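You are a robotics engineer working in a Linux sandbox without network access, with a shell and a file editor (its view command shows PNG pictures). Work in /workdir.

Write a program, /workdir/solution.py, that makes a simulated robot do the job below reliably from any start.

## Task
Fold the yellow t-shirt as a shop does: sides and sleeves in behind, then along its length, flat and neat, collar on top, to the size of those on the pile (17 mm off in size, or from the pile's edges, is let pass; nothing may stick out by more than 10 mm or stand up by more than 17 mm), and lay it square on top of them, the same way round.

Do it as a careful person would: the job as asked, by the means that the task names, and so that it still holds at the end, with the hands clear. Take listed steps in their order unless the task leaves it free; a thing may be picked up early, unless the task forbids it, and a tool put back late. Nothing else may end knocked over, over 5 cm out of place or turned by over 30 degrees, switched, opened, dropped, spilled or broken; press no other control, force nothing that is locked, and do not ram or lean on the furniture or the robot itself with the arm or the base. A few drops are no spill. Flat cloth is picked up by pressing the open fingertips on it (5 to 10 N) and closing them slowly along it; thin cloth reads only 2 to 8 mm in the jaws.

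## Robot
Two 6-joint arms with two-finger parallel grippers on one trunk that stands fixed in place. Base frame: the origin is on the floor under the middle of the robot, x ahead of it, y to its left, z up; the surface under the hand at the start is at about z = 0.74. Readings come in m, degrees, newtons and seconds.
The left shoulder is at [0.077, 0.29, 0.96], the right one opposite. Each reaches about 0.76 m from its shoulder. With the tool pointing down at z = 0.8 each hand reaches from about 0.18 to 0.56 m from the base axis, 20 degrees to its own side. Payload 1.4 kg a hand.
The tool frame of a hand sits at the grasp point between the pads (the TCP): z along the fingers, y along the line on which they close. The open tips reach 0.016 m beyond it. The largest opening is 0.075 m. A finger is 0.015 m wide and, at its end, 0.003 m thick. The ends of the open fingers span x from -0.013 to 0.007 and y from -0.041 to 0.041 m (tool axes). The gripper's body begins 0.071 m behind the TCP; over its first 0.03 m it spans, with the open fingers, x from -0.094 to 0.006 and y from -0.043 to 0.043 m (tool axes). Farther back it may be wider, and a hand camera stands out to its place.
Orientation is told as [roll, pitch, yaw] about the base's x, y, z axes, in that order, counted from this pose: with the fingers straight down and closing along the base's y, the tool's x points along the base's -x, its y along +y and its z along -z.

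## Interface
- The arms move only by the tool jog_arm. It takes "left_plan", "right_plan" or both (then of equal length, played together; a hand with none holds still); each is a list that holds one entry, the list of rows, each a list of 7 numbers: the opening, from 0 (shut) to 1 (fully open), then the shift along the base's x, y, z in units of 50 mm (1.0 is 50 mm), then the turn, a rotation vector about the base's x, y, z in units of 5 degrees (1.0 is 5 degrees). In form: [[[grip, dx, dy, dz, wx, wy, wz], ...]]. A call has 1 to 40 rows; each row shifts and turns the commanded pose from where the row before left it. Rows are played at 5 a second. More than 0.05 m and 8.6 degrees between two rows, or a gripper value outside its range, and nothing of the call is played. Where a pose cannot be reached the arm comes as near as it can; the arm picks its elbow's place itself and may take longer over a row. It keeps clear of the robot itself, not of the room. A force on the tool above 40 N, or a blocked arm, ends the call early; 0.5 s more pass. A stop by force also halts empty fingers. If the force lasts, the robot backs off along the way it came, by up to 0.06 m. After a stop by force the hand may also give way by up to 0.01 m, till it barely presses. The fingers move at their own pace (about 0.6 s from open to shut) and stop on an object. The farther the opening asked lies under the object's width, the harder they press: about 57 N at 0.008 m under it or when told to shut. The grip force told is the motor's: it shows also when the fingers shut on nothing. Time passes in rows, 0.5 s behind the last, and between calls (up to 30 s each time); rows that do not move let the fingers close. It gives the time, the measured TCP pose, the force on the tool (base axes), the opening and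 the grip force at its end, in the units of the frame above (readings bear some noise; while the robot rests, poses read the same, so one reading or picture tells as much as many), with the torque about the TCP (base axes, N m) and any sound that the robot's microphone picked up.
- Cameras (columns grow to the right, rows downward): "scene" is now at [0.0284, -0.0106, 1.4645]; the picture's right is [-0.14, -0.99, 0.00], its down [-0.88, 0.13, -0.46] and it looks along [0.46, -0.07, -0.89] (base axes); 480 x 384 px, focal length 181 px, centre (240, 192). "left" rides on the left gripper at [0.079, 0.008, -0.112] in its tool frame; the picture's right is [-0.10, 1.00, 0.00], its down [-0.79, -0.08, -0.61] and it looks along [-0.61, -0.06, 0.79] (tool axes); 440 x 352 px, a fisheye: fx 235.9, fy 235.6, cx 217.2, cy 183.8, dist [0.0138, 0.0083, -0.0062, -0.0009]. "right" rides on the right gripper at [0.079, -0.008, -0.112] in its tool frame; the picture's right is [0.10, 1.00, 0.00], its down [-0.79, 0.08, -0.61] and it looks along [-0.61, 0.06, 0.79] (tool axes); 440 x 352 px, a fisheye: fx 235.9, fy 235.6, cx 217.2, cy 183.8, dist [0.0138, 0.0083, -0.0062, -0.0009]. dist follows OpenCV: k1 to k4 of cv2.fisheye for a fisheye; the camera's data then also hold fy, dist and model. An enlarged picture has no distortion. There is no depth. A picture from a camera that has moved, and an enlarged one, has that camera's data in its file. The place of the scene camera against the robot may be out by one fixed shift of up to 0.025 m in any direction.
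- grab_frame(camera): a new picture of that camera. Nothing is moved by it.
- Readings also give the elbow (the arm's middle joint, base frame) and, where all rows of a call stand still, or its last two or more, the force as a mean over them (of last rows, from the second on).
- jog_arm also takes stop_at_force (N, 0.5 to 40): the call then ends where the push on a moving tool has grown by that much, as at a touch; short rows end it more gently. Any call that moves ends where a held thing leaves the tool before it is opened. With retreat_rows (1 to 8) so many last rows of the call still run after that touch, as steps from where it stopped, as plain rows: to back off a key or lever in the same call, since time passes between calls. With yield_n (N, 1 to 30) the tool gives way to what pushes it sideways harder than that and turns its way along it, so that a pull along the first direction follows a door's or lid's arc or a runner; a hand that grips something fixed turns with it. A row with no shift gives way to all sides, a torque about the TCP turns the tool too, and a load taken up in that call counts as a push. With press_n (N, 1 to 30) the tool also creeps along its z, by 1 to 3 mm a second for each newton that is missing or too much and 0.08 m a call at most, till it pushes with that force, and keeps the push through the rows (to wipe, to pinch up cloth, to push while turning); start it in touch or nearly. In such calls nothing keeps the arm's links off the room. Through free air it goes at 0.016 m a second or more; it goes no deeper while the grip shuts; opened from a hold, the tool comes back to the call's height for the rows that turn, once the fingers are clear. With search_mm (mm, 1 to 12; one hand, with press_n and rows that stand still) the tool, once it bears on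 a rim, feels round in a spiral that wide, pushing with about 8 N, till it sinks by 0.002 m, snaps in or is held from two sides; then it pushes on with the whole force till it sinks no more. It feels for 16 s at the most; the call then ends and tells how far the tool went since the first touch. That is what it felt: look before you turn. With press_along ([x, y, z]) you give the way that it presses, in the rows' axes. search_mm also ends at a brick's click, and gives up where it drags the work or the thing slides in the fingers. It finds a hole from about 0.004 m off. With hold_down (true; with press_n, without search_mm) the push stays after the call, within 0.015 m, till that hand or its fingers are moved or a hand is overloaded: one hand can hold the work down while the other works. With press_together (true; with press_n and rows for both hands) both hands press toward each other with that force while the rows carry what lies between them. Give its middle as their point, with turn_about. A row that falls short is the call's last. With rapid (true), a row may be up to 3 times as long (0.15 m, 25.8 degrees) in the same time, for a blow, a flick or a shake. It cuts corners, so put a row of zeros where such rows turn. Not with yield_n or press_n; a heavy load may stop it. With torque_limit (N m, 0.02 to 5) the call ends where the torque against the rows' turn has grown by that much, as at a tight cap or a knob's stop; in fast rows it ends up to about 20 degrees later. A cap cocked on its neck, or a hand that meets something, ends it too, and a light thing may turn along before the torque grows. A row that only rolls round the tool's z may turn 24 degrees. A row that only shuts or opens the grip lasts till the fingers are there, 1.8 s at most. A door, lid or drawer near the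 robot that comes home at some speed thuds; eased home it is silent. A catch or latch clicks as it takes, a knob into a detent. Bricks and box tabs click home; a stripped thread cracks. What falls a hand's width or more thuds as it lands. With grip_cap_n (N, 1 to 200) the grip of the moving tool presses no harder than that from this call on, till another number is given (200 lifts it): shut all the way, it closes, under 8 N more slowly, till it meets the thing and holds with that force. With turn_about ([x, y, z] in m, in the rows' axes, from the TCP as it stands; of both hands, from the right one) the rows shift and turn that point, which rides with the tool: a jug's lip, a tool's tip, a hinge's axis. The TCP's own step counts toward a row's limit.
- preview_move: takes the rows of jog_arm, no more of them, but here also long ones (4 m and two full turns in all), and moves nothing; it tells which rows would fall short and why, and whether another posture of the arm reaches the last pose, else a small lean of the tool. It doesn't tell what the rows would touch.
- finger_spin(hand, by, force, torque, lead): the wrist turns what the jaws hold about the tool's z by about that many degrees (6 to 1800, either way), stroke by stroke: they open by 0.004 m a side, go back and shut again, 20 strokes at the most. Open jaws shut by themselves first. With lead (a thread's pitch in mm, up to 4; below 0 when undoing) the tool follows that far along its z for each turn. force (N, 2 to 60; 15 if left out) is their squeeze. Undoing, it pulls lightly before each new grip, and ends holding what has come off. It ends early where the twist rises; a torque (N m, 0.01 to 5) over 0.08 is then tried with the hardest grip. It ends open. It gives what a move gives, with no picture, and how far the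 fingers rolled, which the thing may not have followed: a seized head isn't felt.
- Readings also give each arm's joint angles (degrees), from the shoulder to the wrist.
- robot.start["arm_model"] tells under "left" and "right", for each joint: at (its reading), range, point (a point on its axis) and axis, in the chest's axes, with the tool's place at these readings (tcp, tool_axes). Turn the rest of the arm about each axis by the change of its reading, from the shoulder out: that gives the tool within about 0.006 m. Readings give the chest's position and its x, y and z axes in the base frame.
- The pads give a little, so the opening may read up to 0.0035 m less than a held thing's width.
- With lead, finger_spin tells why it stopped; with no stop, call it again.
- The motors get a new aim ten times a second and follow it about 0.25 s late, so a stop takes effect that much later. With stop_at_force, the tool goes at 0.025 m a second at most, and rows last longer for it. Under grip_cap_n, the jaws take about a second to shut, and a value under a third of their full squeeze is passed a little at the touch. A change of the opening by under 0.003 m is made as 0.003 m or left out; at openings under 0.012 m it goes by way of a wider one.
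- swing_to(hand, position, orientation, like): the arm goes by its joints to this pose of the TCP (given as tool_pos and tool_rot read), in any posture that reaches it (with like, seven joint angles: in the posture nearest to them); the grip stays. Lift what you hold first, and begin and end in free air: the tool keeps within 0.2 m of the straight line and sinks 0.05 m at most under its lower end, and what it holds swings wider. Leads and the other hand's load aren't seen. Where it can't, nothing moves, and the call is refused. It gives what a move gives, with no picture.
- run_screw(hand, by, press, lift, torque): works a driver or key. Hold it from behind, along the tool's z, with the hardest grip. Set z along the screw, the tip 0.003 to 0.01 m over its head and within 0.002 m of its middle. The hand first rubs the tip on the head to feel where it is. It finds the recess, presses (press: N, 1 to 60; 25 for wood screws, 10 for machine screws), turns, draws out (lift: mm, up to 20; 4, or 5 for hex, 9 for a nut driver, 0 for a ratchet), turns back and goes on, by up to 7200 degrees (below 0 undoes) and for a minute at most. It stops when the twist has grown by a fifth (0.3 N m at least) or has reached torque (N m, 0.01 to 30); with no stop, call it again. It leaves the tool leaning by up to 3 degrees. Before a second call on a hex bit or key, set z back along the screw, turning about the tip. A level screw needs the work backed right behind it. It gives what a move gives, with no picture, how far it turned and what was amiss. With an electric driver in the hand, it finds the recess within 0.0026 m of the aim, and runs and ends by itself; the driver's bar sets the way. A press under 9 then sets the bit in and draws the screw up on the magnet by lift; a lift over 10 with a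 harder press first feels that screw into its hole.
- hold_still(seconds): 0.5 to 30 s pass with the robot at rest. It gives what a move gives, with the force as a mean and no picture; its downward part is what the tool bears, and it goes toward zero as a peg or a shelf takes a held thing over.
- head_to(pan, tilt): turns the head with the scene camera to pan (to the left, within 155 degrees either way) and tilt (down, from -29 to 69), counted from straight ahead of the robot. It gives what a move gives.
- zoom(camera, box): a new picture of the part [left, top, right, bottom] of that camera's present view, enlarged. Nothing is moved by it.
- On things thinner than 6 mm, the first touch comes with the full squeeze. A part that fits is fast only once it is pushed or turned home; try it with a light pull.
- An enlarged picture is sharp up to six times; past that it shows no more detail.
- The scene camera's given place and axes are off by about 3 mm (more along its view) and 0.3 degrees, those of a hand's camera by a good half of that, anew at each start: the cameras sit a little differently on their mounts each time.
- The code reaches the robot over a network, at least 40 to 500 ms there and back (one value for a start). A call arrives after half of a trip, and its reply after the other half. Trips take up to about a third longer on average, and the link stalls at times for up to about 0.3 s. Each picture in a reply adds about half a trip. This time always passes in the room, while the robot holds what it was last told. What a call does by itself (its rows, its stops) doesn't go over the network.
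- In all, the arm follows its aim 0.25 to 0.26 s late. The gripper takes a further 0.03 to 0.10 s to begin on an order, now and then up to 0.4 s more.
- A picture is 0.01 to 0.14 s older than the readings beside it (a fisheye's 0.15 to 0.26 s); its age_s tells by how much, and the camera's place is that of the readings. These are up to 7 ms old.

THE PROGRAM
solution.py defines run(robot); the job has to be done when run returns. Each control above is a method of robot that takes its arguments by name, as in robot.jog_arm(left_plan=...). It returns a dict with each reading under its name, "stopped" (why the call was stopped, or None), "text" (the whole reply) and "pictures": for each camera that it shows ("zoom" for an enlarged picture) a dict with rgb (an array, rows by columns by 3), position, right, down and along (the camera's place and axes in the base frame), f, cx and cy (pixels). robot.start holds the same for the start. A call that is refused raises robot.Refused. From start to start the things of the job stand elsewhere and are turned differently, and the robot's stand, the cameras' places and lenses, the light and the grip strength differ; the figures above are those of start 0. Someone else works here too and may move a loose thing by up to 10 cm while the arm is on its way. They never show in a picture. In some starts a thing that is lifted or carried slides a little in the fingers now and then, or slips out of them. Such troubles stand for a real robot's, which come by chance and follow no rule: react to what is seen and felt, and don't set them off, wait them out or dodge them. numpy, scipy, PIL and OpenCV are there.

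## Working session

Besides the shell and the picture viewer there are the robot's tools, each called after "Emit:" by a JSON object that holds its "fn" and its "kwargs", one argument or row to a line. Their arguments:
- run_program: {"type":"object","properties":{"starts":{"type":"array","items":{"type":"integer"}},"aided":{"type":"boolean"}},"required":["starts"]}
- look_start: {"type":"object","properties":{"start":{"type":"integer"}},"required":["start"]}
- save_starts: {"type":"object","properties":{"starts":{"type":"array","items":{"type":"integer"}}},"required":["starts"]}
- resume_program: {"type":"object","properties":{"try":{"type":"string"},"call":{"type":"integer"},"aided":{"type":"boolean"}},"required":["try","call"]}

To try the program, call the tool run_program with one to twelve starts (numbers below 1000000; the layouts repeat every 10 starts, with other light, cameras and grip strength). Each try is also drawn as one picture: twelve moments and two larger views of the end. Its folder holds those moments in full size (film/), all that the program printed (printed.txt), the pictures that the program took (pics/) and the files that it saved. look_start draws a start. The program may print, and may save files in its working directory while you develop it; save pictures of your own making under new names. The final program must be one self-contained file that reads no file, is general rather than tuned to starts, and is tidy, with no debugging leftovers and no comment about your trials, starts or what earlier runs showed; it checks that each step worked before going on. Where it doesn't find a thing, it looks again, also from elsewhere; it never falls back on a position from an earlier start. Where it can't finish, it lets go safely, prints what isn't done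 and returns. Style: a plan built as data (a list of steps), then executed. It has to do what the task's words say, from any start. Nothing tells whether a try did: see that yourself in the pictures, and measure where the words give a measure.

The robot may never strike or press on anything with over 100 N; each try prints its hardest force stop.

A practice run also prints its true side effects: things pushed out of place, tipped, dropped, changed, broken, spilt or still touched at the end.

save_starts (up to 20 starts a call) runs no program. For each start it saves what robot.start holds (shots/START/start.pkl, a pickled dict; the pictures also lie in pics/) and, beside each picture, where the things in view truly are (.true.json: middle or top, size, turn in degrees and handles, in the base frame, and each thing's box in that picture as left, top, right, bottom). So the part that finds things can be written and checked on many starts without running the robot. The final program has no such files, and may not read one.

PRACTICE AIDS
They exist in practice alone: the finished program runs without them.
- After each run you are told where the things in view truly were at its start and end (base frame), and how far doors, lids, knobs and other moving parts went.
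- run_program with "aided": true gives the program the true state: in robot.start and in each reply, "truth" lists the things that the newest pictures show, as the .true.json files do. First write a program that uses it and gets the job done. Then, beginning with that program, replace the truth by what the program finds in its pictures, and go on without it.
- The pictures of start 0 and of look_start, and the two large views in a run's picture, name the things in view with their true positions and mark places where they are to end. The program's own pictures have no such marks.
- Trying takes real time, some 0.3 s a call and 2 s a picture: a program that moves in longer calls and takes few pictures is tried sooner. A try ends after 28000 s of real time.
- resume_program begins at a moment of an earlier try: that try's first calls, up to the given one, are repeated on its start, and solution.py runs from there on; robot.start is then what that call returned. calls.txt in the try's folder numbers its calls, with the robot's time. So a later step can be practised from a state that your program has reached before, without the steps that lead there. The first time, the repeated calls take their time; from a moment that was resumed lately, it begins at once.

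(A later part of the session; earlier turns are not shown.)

Emit:
{"fn": "run_program", "kwargs": {
  "starts": [1040,1041,1042,1043,1044,1045,1046,1047,1048,1049,1050,1051],
  "aided": true
}}

```text
start 1040: the program ran to its end; ended at 287 s after 142 calls; force stops 1, the hardest at 40 N; side effects: none; picture: runs/034_start1040/film.png
truly, at the start (base frame, m): yellow t-shirt middle [0.549, -0.022, 0.742], its own corners (two of the hem, then the upper outer ends) [[0.32, -0.191, 0.742], [0.316, 0.142, 0.742], [0.661, 0.232, 0.743], [0.667, -0.273, 0.743]], the middle of its top edge [0.752, -0.019, 0.742], 100% lying open; folded green t-shirt middle [0.484, -0.418, 0.78], turned -74.0 degrees; folded blue t-shirt middle [0.493, -0.406, 0.759], turned -76.0 degrees; linen board middle [0.487, -0.412, 0.744], turned -75.0 degrees
truly, at the end (base frame, m): yellow t-shirt middle [0.474, -0.428, 0.802], its own corners (two of the hem, then the upper outer ends) [[0.582, -0.379, 0.802], [0.599, -0.448, 0.805], [0.502, -0.449, 0.795], [0.459, -0.383, 0.799]], the middle of its top edge [0.558, -0.395, 0.799], 29% lying open; folded green t-shirt middle [0.475, -0.424, 0.78], turned -73.0 degrees; folded blue t-shirt middle [0.485, -0.413, 0.759], turned -75.0 degrees; linen board middle [0.479, -0.418, 0.744], turned -74.0 degrees
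While trying to fold the shoulders over to the hem: a move ended early (stopped in row 7 (left hand): the force on the tool passed its limit at 40 N (the readings are from after the stop); the commanded pose is now the measured one).

start 1041: the program ran to its end; ended at 276 s after 119 calls; force stops 0; side effects: none; picture: runs/034_start1041/film.png
truly, at the start (base frame, m): yellow t-shirt middle [0.525, 0.045, 0.742], its own corners (two of the hem, then the upper outer ends) [[0.255, -0.048, 0.742], [0.351, 0.271, 0.742], [0.707, 0.254, 0.743], [0.563, -0.229, 0.743]], the middle of its top edge [0.719, -0.013, 0.742], 100% lying open; folded green t-shirt middle [0.436, -0.369, 0.78], turned -77.0 degrees; folded blue t-shirt middle [0.446, -0.356, 0.759], turned -79.0 degrees; linen board middle [0.44, -0.363, 0.744], turned -78.0 degrees
truly, at the end (base frame, m): yellow t-shirt middle [0.415, -0.353, 0.803], its own corners (two of the hem, then the upper outer ends) [[0.529, -0.303, 0.797], [0.53, -0.347, 0.803], [0.436, -0.38, 0.801], [0.407, -0.32, 0.8]], the middle of its top edge [0.5, -0.323, 0.797], 29% lying open; folded green t-shirt middle [0.418, -0.358, 0.78], turned -81.0 degrees; folded blue t-shirt middle [0.432, -0.346, 0.759], turned -83.0 degrees; linen board middle [0.426, -0.353, 0.744], turned -82.0 degrees

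start 1042: the program ran to its end; ended at 305 s after 135 calls; force stops 1, the hardest at 40 N; side effects: none; picture: runs/034_start1042/film.png
truly, at the start (base frame, m): yellow t-shirt middle [0.525, 0.061, 0.742], its own corners (two of the hem, then the upper outer ends) [[0.25, -0.014, 0.742], [0.366, 0.298, 0.742], [0.721, 0.257, 0.743], [0.544, -0.216, 0.743]], the middle of its top edge [0.715, -0.01, 0.742], 100% lying open
truly, at the end (base frame, m): yellow t-shirt middle [0.482, -0.434, 0.803], its own corners (two of the hem, then the upper outer ends) [[0.586, -0.36, 0.796], [0.594, -0.424, 0.802], [0.483, -0.489, 0.799], [0.466, -0.382, 0.799]], the middle of its top edge [0.568, -0.396, 0.797], 29% lying open; folded green t-shirt middle [0.482, -0.437, 0.78], turned -74.0 degrees; folded blue t-shirt middle [0.494, -0.424, 0.759], turned -77.0 degrees; linen board middle [0.489, -0.43, 0.744], turned -75.0 degrees
While trying to fold the shoulders over to the hem: a move ended early (stopped in row 7 (right hand): the force on the tool passed its limit at 40 N (the readings are from after the stop); the commanded pose is now the measured one).

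start 1043: the program ran to its end; ended at 205 s after 100 calls; force stops 0; side effects: shirt board was pushed out of place; picture: runs/034_start1043/film.png
truly, at the start (base frame, m): yellow t-shirt middle [0.497, 0.123, 0.742], its own corners (two of the hem, then the upper outer ends) [[0.274, -0.055, 0.742], [0.257, 0.278, 0.742], [0.599, 0.381, 0.743], [0.625, -0.123, 0.743]], the middle of its top edge [0.7, 0.134, 0.742], 100% lying open; folded green t-shirt middle [0.45, -0.359, 0.78], turned -103.0 degrees; folded blue t-shirt middle [0.46, -0.36, 0.759], turned -105.0 degrees; linen board middle [0.456, -0.356, 0.744], turned -104.0 degrees
truly, at the end (base frame, m): yellow t-shirt middle [0.655, -0.006, 0.754], its own corners (two of the hem, then the upper outer ends) [[0.756, 0.023, 0.752], [0.768, -0.018, 0.755], [0.656, -0.037, 0.745], [0.679, 0.034, 0.749]], the middle of its top edge [0.751, 0.02, 0.754], 26% lying open
FAULT 9 the pile does not stand where it should

start 1044: the program ran to its end; ended at 218 s after 131 calls; force stops 0; side effects: none; picture: runs/034_start1044/film.png
truly, at the start (base frame, m): yellow t-shirt middle [0.497, 0.01, 0.742], its own corners (two of the hem, then the upper outer ends) [[0.29, -0.186, 0.742], [0.245, 0.144, 0.742], [0.577, 0.275, 0.743], [0.645, -0.225, 0.743]], the middle of its top edge [0.698, 0.037, 0.742], 100% lying open; folded green t-shirt middle [0.469, -0.4, 0.78], turned -98.0 degrees; folded blue t-shirt middle [0.479, -0.404, 0.759], turned -100.0 degrees; linen board middle [0.475, -0.396, 0.744], turned -99.0 degrees
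truly, at the end (base frame, m): yellow t-shirt middle [0.449, -0.39, 0.803], its own corners (two of the hem, then the upper outer ends) [[0.568, -0.4, 0.799], [0.566, -0.444, 0.805], [0.443, -0.432, 0.803], [0.427, -0.328, 0.8]], the middle of its top edge [0.54, -0.387, 0.802], 28% lying open; folded green t-shirt middle [0.449, -0.398, 0.78], turned -103.0 degrees; folded blue t-shirt middle [0.459, -0.398, 0.759], turned -106.0 degrees; linen board middle [0.456, -0.394, 0.744], turned -104.0 degrees

start 1045: the program ran to its end; ended at 341 s after 147 calls; force stops 0; side effects: none; picture: runs/034_start1045/film.png
truly, at the start (base frame, m): yellow t-shirt middle [0.465, 0.051, 0.742], its own corners (two of the hem, then the upper outer ends) [[0.186, -0.008, 0.742], [0.32, 0.296, 0.742], [0.671, 0.235, 0.743], [0.468, -0.227, 0.743]], the middle of its top edge [0.65, -0.031, 0.742], 100% lying open; folded green t-shirt middle [0.433, -0.383, 0.78], turned -89.0 degrees; folded blue t-shirt middle [0.443, -0.379, 0.759], turned -91.0 degrees; linen board middle [0.438, -0.378, 0.744], turned -90.0 degrees
truly, at the end (base frame, m): yellow t-shirt middle [0.426, -0.381, 0.803], its own corners (two of the hem, then the upper outer ends) [[0.536, -0.356, 0.792], [0.529, -0.397, 0.798], [0.432, -0.418, 0.804], [0.433, -0.333, 0.799]], the middle of its top edge [0.523, -0.375, 0.8], 27% lying open; folded green t-shirt middle [0.411, -0.379, 0.78], turned -88.0 degrees; folded blue t-shirt middle [0.431, -0.374, 0.759], turned -91.0 degrees; linen board middle [0.428, -0.372, 0.744], turned -89.0 degrees

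start 1046: the program ran to its end; ended at 180 s after 101 calls; force stops 0; side effects: shirt board was pushed out of place; picture: runs/034_start1046/film.png
truly, at the start (base frame, m): yellow t-shirt middle [0.473, 0.041, 0.742], its own corners (two of the hem, then the upper outer ends) [[0.267, -0.157, 0.742], [0.22, 0.173, 0.742], [0.551, 0.307, 0.743], [0.622, -0.193, 0.743]], the middle of its top edge [0.674, 0.07, 0.742], 100% lying open; folded green t-shirt middle [0.513, -0.392, 0.78], turned -93.0 degrees; folded blue t-shirt middle [0.523, -0.392, 0.759], turned -96.0 degrees; linen board middle [0.519, -0.388, 0.744], turned -94.0 degrees
truly, at the end (base frame, m): yellow t-shirt middle [0.647, -0.005, 0.754], its own corners (two of the hem, then the upper outer ends) [[0.742, 0.023, 0.757], [0.753, -0.007, 0.752], [0.653, -0.045, 0.749], [0.646, 0.064, 0.752]], the middle of its top edge [0.742, 0.014, 0.759], 25% lying open
FAULT 9 the pile does not stand where it should

start 1047: the program ran to its end; ended at 199 s after 103 calls; force stops 1, the hardest at 40 N; side effects: shirt board was pushed out of place; picture: runs/034_start1047/film.png
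truly, at the start (base frame, m): yellow t-shirt middle [0.481, 0.055, 0.742], its own corners (two of the hem, then the upper outer ends) [[0.239, -0.095, 0.742], [0.262, 0.237, 0.742], [0.613, 0.298, 0.743], [0.578, -0.205, 0.743]], the middle of its top edge [0.683, 0.04, 0.742], 100% lying open; folded green t-shirt middle [0.473, -0.44, 0.78], turned -120.0 degrees; folded blue t-shirt middle [0.482, -0.436, 0.759], turned -122.0 degrees; linen board middle [0.48, -0.438, 0.744], turned -121.0 degrees
truly, at the end (base frame, m): yellow t-shirt middle [0.642, -0.005, 0.753], its own corners (two of the hem, then the upper outer ends) [[0.756, 0.02, 0.756], [0.766, -0.026, 0.755], [0.624, -0.027, 0.745], [0.628, 0.023, 0.749]], the middle of its top edge [0.735, 0.018, 0.755], 28% lying open
While trying to push the pile in front of the shirt: a move ended early (stopped in row 11 (right hand): the force on the tool passed its limit at 40 N (the readings are from after the stop); the commanded pose is now the measured one).
FAULT 9 the pile does not stand where it should

start 1048: the program ran to its end; ended at 130 s after 62 calls; force stops 0; side effects: shirt is still touched; picture: runs/034_start1048/film.png
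truly, at the start (base frame, m): yellow t-shirt middle [0.513, 0.041, 0.742], its own corners (two of the hem, then the upper outer ends) [[0.239, -0.039, 0.742], [0.35, 0.275, 0.742], [0.705, 0.24, 0.743], [0.537, -0.235, 0.743]], the middle of its top edge [0.704, -0.027, 0.742], 100% lying open; folded green t-shirt middle [0.412, -0.434, 0.78], turned -89.0 degrees; folded blue t-shirt middle [0.422, -0.43, 0.759], turned -92.0 degrees; linen board middle [0.417, -0.429, 0.744], turned -91.0 degrees
truly, at the end (base frame, m): yellow t-shirt middle [0.433, 0.0, 0.747], its own corners (two of the hem, then the upper outer ends) [[0.663, 0.043, 0.752], [0.655, -0.018, 0.755], [0.296, -0.041, 0.755], [0.309, 0.045, 0.756]], the middle of its top edge [0.235, 0.0, 0.743], 54% lying open; folded blue t-shirt middle [0.422, -0.43, 0.759], turned -92.0 degrees; linen board middle [0.417, -0.429, 0.744], turned -91.0 degrees; folded green t-shirt middle [0.412, -0.434, 0.78], turned -89.0 degrees
While trying to fold the shoulders over to the hem: a move ended early (out of reach).
FAULT 7 (raised) a move ended early (out of reach)

start 1049: the program ran to its end; ended at 267 s after 119 calls; force stops 0; side effects: none; picture: runs/034_start1049/film.png
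truly, at the start (base frame, m): yellow t-shirt middle [0.549, 0.052, 0.742], its own corners (two of the hem, then the upper outer ends) [[0.401, -0.193, 0.742], [0.27, 0.113, 0.742], [0.555, 0.329, 0.743], [0.753, -0.135, 0.743]], the middle of its top edge [0.735, 0.131, 0.742], 100% lying open; folded green t-shirt middle [0.514, -0.449, 0.78], turned -63.0 degrees
truly, at the end (base frame, m): yellow t-shirt middle [0.503, -0.442, 0.803], its own corners (two of the hem, then the upper outer ends) [[0.6, -0.372, 0.793], [0.614, -0.41, 0.797], [0.533, -0.467, 0.8], [0.476, -0.385, 0.8]], the middle of its top edge [0.583, -0.395, 0.797], 28% lying open; folded green t-shirt middle [0.495, -0.446, 0.78], turned -62.0 degrees; folded blue t-shirt middle [0.506, -0.438, 0.759], turned -65.0 degrees; linen board middle [0.503, -0.436, 0.744], turned -63.0 degrees

start 1050: the program ran to its end; ended at 233 s after 126 calls; force stops 1, the hardest at 40 N; side effects: none; picture: runs/034_start1050/film.png
truly, at the start (base frame, m): yellow t-shirt middle [0.549, -0.022, 0.742], its own corners (two of the hem, then the upper outer ends) [[0.32, -0.191, 0.742], [0.316, 0.142, 0.742], [0.661, 0.232, 0.743], [0.667, -0.273, 0.743]], the middle of its top edge [0.752, -0.019, 0.742], 100% lying open; folded green t-shirt middle [0.484, -0.418, 0.78], turned -74.0 degrees; folded blue t-shirt middle [0.493, -0.406, 0.759], turned -76.0 degrees; linen board middle [0.487, -0.412, 0.744], turned -75.0 degrees
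truly, at the end (base frame, m): yellow t-shirt middle [0.469, -0.423, 0.802], its own corners (two of the hem, then the upper outer ends) [[0.581, -0.373, 0.8], [0.598, -0.428, 0.797], [0.448, -0.464, 0.799], [0.453, -0.381, 0.801]], the middle of its top edge [0.558, -0.398, 0.797], 29% lying open; folded green t-shirt middle [0.466, -0.424, 0.78], turned -75.0 degrees; folded blue t-shirt middle [0.48, -0.411, 0.759], turned -77.0 degrees; linen board middle [0.474, -0.415, 0.744], turned -76.0 degrees
While trying to push the pile back into its place: a move ended early (stopped in row 12 (right hand): the force on the tool passed its limit at 40 N (the readings are from after the stop); the commanded pose is now the measured one).

start 1051: the program ran to its end; ended at 223 s after 121 calls; force stops 0; side effects: none; picture: runs/034_start1051/film.png
truly, at the start (base frame, m): yellow t-shirt middle [0.525, 0.045, 0.742], its own corners (two of the hem, then the upper outer ends) [[0.255, -0.048, 0.742], [0.351, 0.271, 0.742], [0.707, 0.254, 0.743], [0.563, -0.229, 0.743]], the middle of its top edge [0.719, -0.013, 0.742], 100% lying open; folded green t-shirt middle [0.436, -0.369, 0.78], turned -77.0 degrees; folded blue t-shirt middle [0.446, -0.356, 0.759], turned -79.0 degrees; linen board middle [0.44, -0.363, 0.744], turned -78.0 degrees
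truly, at the end (base frame, m): yellow t-shirt middle [0.419, -0.366, 0.803], its own corners (two of the hem, then the upper outer ends) [[0.538, -0.301, 0.797], [0.521, -0.334, 0.802], [0.432, -0.38, 0.799], [0.389, -0.358, 0.795]], the middle of its top edge [0.504, -0.343, 0.801], 28% lying open; folded green t-shirt middle [0.428, -0.363, 0.78], turned -77.0 degrees; folded blue t-shirt middle [0.439, -0.35, 0.759], turned -79.0 degrees; linen board middle [0.433, -0.357, 0.744], turned -78.0 degrees
```

```bash
cd /workdir; ls; ls runs | tail -30; wc -l dev/parts/*.py; cat solution.py
```

```text
dev
pics
runs
shots
solution.py
start0
029_start1017
029_start1018
029_start1019
029_start1020
029_start1021
030_start1020
031_start1022
032_start1030
032_start1031
032_start1032
032_start1033
032_start1034
032_start1035
032_start1036
032_start1037
032_start1038
032_start1039
033_start4
034_start1040
034_start1041
034_start1042
034_start1043
034_start1044
034_start1045
034_start1046
034_start1047
034_start1048
034_start1049
034_start1050
034_start1051
   42 dev/parts/a_head.py
  167 dev/parts/b_arm.py
  217 dev/parts/c_see.py
   89 dev/parts/d_cal.py
  113 dev/parts/e_body.py
  398 dev/parts/f_job.py
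 1026 total
import sys; sys.path.insert(0,'/workdir/dev')
from devrun import *
def run(robot):
    job,px=begin(robot);n=number()
    K.update([dict(),dict(phi=15,phi_end=25,end_u=.398),dict(phi=0,phi_end=15,end_u=.398,end_side=.026,end_z=.02)][n%3])
    if n%2: K.update(side_extra=.016,taper=.022)
    if not steps(job,px,0,7,go_on=True): return
    closeups(job,px)
    if not steps(job,px,7,10,go_on=True): return
    if n%4==0: filmed(job,px,'carry',[8,13,18,23],box=[140,80,380,272],hands=['left'])
    if not steps(job,px,10,11,go_on=True): return
    px.tag='s10z';p=job.pile
    job.body.move({h:[Pose(*p.middle+.13*s*unit(p.axis+90),.86,p.axis-90*s,20,gap=.07)]*3 for h,s in HANDS.items()})
    for h in HANDS: px.grab_frame(camera=h)
    steps(job,px,11,12,go_on=True)
```

```bash
cd /workdir; cat dev/parts/a_head.py dev/parts/b_arm.py
```

```text
"""Fold the yellow t-shirt as a shop does and lay it square on the pile.

Lengths are in metres and angles in degrees, unless a name says otherwise. Headings count from
straight ahead to the left. On a shirt, u runs from the hem to the collar and v to the left of that.
"""
from dataclasses import dataclass, field, replace
from typing import Callable, NamedTuple

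import cv2
import numpy as np
from scipy.ndimage import map_coordinates
from scipy.optimize import brentq
from scipy.spatial.transform import Rotation

TABLE = 0.74
HANDS = {"left": 1, "right": -1}


class Trouble(Exception):
    """A step did not go as it should."""


def unit(heading):
    return np.array([np.cos(np.radians(heading)), np.sin(np.radians(heading))])


def heading_of(vector):
    return float(np.degrees(np.arctan2(vector[1], vector[0])))


def wrapped(angle):
    return (angle + 180) % 360 - 180


def turn(axis, radians):
    """Rotation matrix about the x, y or z axis."""
    c, s = np.cos(radians), np.sin(radians)
    return np.array({"x": [[1, 0, 0], [0, c, -s], [0, s, c]],
                     "y": [[c, 0, s], [0, 1, 0], [-s, 0, c]],
                     "z": [[c, -s, 0], [s, c, 0], [0, 0, 1]]}[axis])


# ---------------------------------------------------------------------------------------------
# The arms

UPPER_ARM = 0.264
FOREARM = np.array([0.245, 0.0, 0.06])
WRIST = 0.074
TIP_TO_WRIST = np.array([0.044, 0.0, 0.1824])
TIP_TO_TCP = np.array([0.0, 0.0, 0.016])
EASY_STRETCH = 0.506                                    # shoulder to wrist, elbow still bent
EASY_WRIST = np.radians(-7)
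EASY_TWIST = np.radians(112)
JOINT_STIFFNESS = np.array([80, 80, 80, 10, 10, 10.0])  # N m per radian
JOINT_FRICTION = np.radians([0.2, 0.85, 0.55, 0.55, 0.55, 0.45])
FULL_GAP = 0.075


class Pose(NamedTuple):
    """The point between the fingertips, the hand's attitude, the jaw gap and the downward push.

    At yaw 0 the jaws close along y and the hand camera is on the robot's side. Pitch leans the
    wrist towards the camera, about the closing line; roll leans it along that line.
    """
    x: float
    y: float
    z: float
    yaw: float = 0.0
    pitch: float = 0.0
    roll: float = 0.0
    gap: float = 0.0
    push: float = 0.0

    @property
    def xy(self):
        return np.array(self[:2])

    @property
    def attitude(self):
        yaw, pitch, roll = np.radians(self[3:6])
        return turn("z", yaw) @ turn("x", roll) @ turn("y", -pitch)

    def but(self, **changes):
        return self._replace(**changes)

    def moved(self, shift=(0, 0), up=0.0):
        return self._replace(x=self.x + shift[0], y=self.y + shift[1], z=self.z + up)

    def towards(self, other, part):
        return Pose(*(np.array(self) * (1 - part) + np.array(other) * part))


def between(start, end, count):
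    """Poses at even steps from just after start to end."""
    return [start.towards(end, (k + 1) / count) for k in range(count)]


def arc(start, end, height, count):
    """Poses along half an ellipse from just after start to end."""
    angles = np.linspace(0, np.pi, count + 1)[1:]
    return [start.towards(end, (1 - np.cos(a)) / 2).moved(up=height * np.sin(a)) for a in angles]


class Arm:
    """Kinematics of one arm, and the pose that it was last told to take."""

    def __init__(self, name, readings):
        self.name, self.sign = name, HANDS[name]
        self.shoulder = np.array([0.06, 0.3 * self.sign, 0.96])
        self.origin = np.zeros(2)           # the robot's origin as the scene camera sees it
        self.joint_error = np.zeros(6)      # true joint angles less their readings
        self.leftover = np.zeros(6)         # the tip's shift and turn that these two do not explain
        self.restart(readings)

    @property
    def offset(self):
        return np.r_[self.origin, 0] + self.leftover[:3]

    def forward(self, q):
        """Tip, attitude and Jacobian (shift, then turn) at the joint angles q."""
        a = turn("z", q[0])
        b = a @ turn("y", q[1])
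        c = b @ turn("y", q[2])
        d = c @ turn("y", q[3])
        e = d @ turn("x", q[4])
        attitude = e @ turn("z", q[5])
        points = self.shoulder + np.cumsum(
            [np.zeros(3), 0.02 * a[:, 0], UPPER_ARM * b[:, 2], c @ FOREARM, -WRIST * d[:, 2], np.zeros(3)], axis=0)
        axes = np.array([a[:, 2], a[:, 1], a[:, 1], a[:, 1], d[:, 0], e[:, 2]])
        tip = points[-1] - attitude @ TIP_TO_WRIST
        return tip, attitude, np.vstack([np.cross(axes, tip - points).T, axes.T])

    def inverse(self, tip, attitude):
        """Joint angles for a pose, and how far it strains the arm beyond its easy reach."""
        wrist = tip + attitude @ TIP_TO_WRIST - self.shoulder
        swing = np.arctan2(wrist[1], wrist[0])
        m = turn("z", -swing) @ attitude
        pitch = np.arctan2(m[0, 2], m[2, 2])
        out = np.hypot(wrist[0], wrist[1]) - 0.02 + WRIST * np.sin(pitch)
        up = wrist[2] + WRIST * np.cos(pitch)
        stretch, fore = np.hypot(out, up), np.linalg.norm(FOREARM)
        bend = np.arccos(np.clip((stretch ** 2 - UPPER_ARM ** 2 - fore ** 2) / (2 * UPPER_ARM * fore), -1, 1))
        shoulder = np.arctan2(out, up) - np.arctan2(fore * np.sin(bend), UPPER_ARM + fore * np.cos(bend))
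        elbow = bend - np.arctan2(FOREARM[0], FOREARM[2])
        q = [swing, shoulder, elbow, pitch - shoulder - elbow, -np.arcsin(m[1, 2]), np.arctan2(m[1, 0], m[1, 1])]
        return np.array(q), max(stretch - EASY_STRETCH, 0.1 * (q[3] - EASY_WRIST))

    def reach(self, tip, attitude):
        """Joint angles for a pose; the fingers lean outwards and twist as far as it takes to reach it."""
        swing = turn("z", np.arctan2(*(tip - self.shoulder)[1::-1]))

        def leaning(lean):
            return self.inverse(tip, swing @ turn("y", -lean) @ swing.T @ attitude)

        def strain(lean):
            return leaning(lean)[1]

        for _ in range(6):
            lean = next((lean for lean in np.arange(0, 1.4, 0.05) if strain(lean) <= 0), None)
            if lean is None:
                break
            q, _ = leaning(lean and brentq(strain, lean - 0.05, lean, xtol=1e-4))
            excess = q[5] - np.clip(q[5], -EASY_TWIST, EASY_TWIST)
            if abs(excess) < 0.005:
                return q
            attitude = attitude @ turn("z", -excess)
        raise Trouble(f"the {self.name} hand cannot reach {np.round(tip, 2)}")

    def level(self, pose, limit):
        """A pose pitched on towards a limit until the arm reaches it with no other lean."""
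        for pitch in np.linspace(pose.pitch, limit, 60):
            if self.inverse(np.array(pose[:3]) - self.offset, pose.but(pitch=pitch).attitude)[1] <= 0:
                break
        return pose.but(pitch=pitch)

    def read(self, readings):
        """Tip and attitude as the motors tell them."""
        attitude = Rotation.from_euler("xyz", readings[self.name + "_tool_rot"], degrees=True).as_matrix()
        return np.array(readings[self.name + "_tool_pos"]) - attitude @ TIP_TO_TCP, attitude

    def tip(self, readings):
        """Where the tip truly is, as far as its errors are known."""
        q, _ = self.inverse(*self.read(readings))
        return self.forward(q + self.joint_error)[0] + self.offset

    def restart(self, readings):
        """Take the measured pose as the commanded one, as the robot does after a stop."""
        tip, attitude = self.read(readings)
        self.told = tip + attitude @ TIP_TO_TCP, attitude
        self.q, self.slip = self.inverse(tip, attitude)[0], np.zeros(6)
        yaw, roll, pitch = Rotation.from_matrix(attitude).as_euler("ZXY", degrees=True)
        shut = readings[self.name + "_grasp_force"] > 5
        self.pose = Pose(*self.tip(readings), yaw, -pitch, roll, 0.0 if shut else readings[self.name + "_opening"])

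    def row(self, pose):
        """The jog row to a pose. It aims beyond it by what the soft joints give under friction and push."""
        unturn = Rotation.from_rotvec(-self.leftover[3:]).as_matrix()
        q = self.reach(np.array(pose[:3]) - self.offset, unturn @ pose.attitude) - self.joint_error
        self.slip = np.clip(self.slip + (q - self.q) / np.radians(0.4), -1, 1)
        self.q, self.pose = q, pose
        give = -pose.push * self.forward(q)[2][2] / JOINT_STIFFNESS
        tip, attitude, _ = self.forward(q + JOINT_FRICTION * self.slip + give)
        tcp = tip + attitude @ TIP_TO_TCP
        spin = Rotation.from_matrix(attitude @ self.told[1].T).as_rotvec(degrees=True)
        row = np.r_[np.clip(pose.gap / FULL_GAP, 0, 1), (tcp - self.told[0]) / 0.05, spin / 5]
        self.told = tcp, attitude
        return row
```

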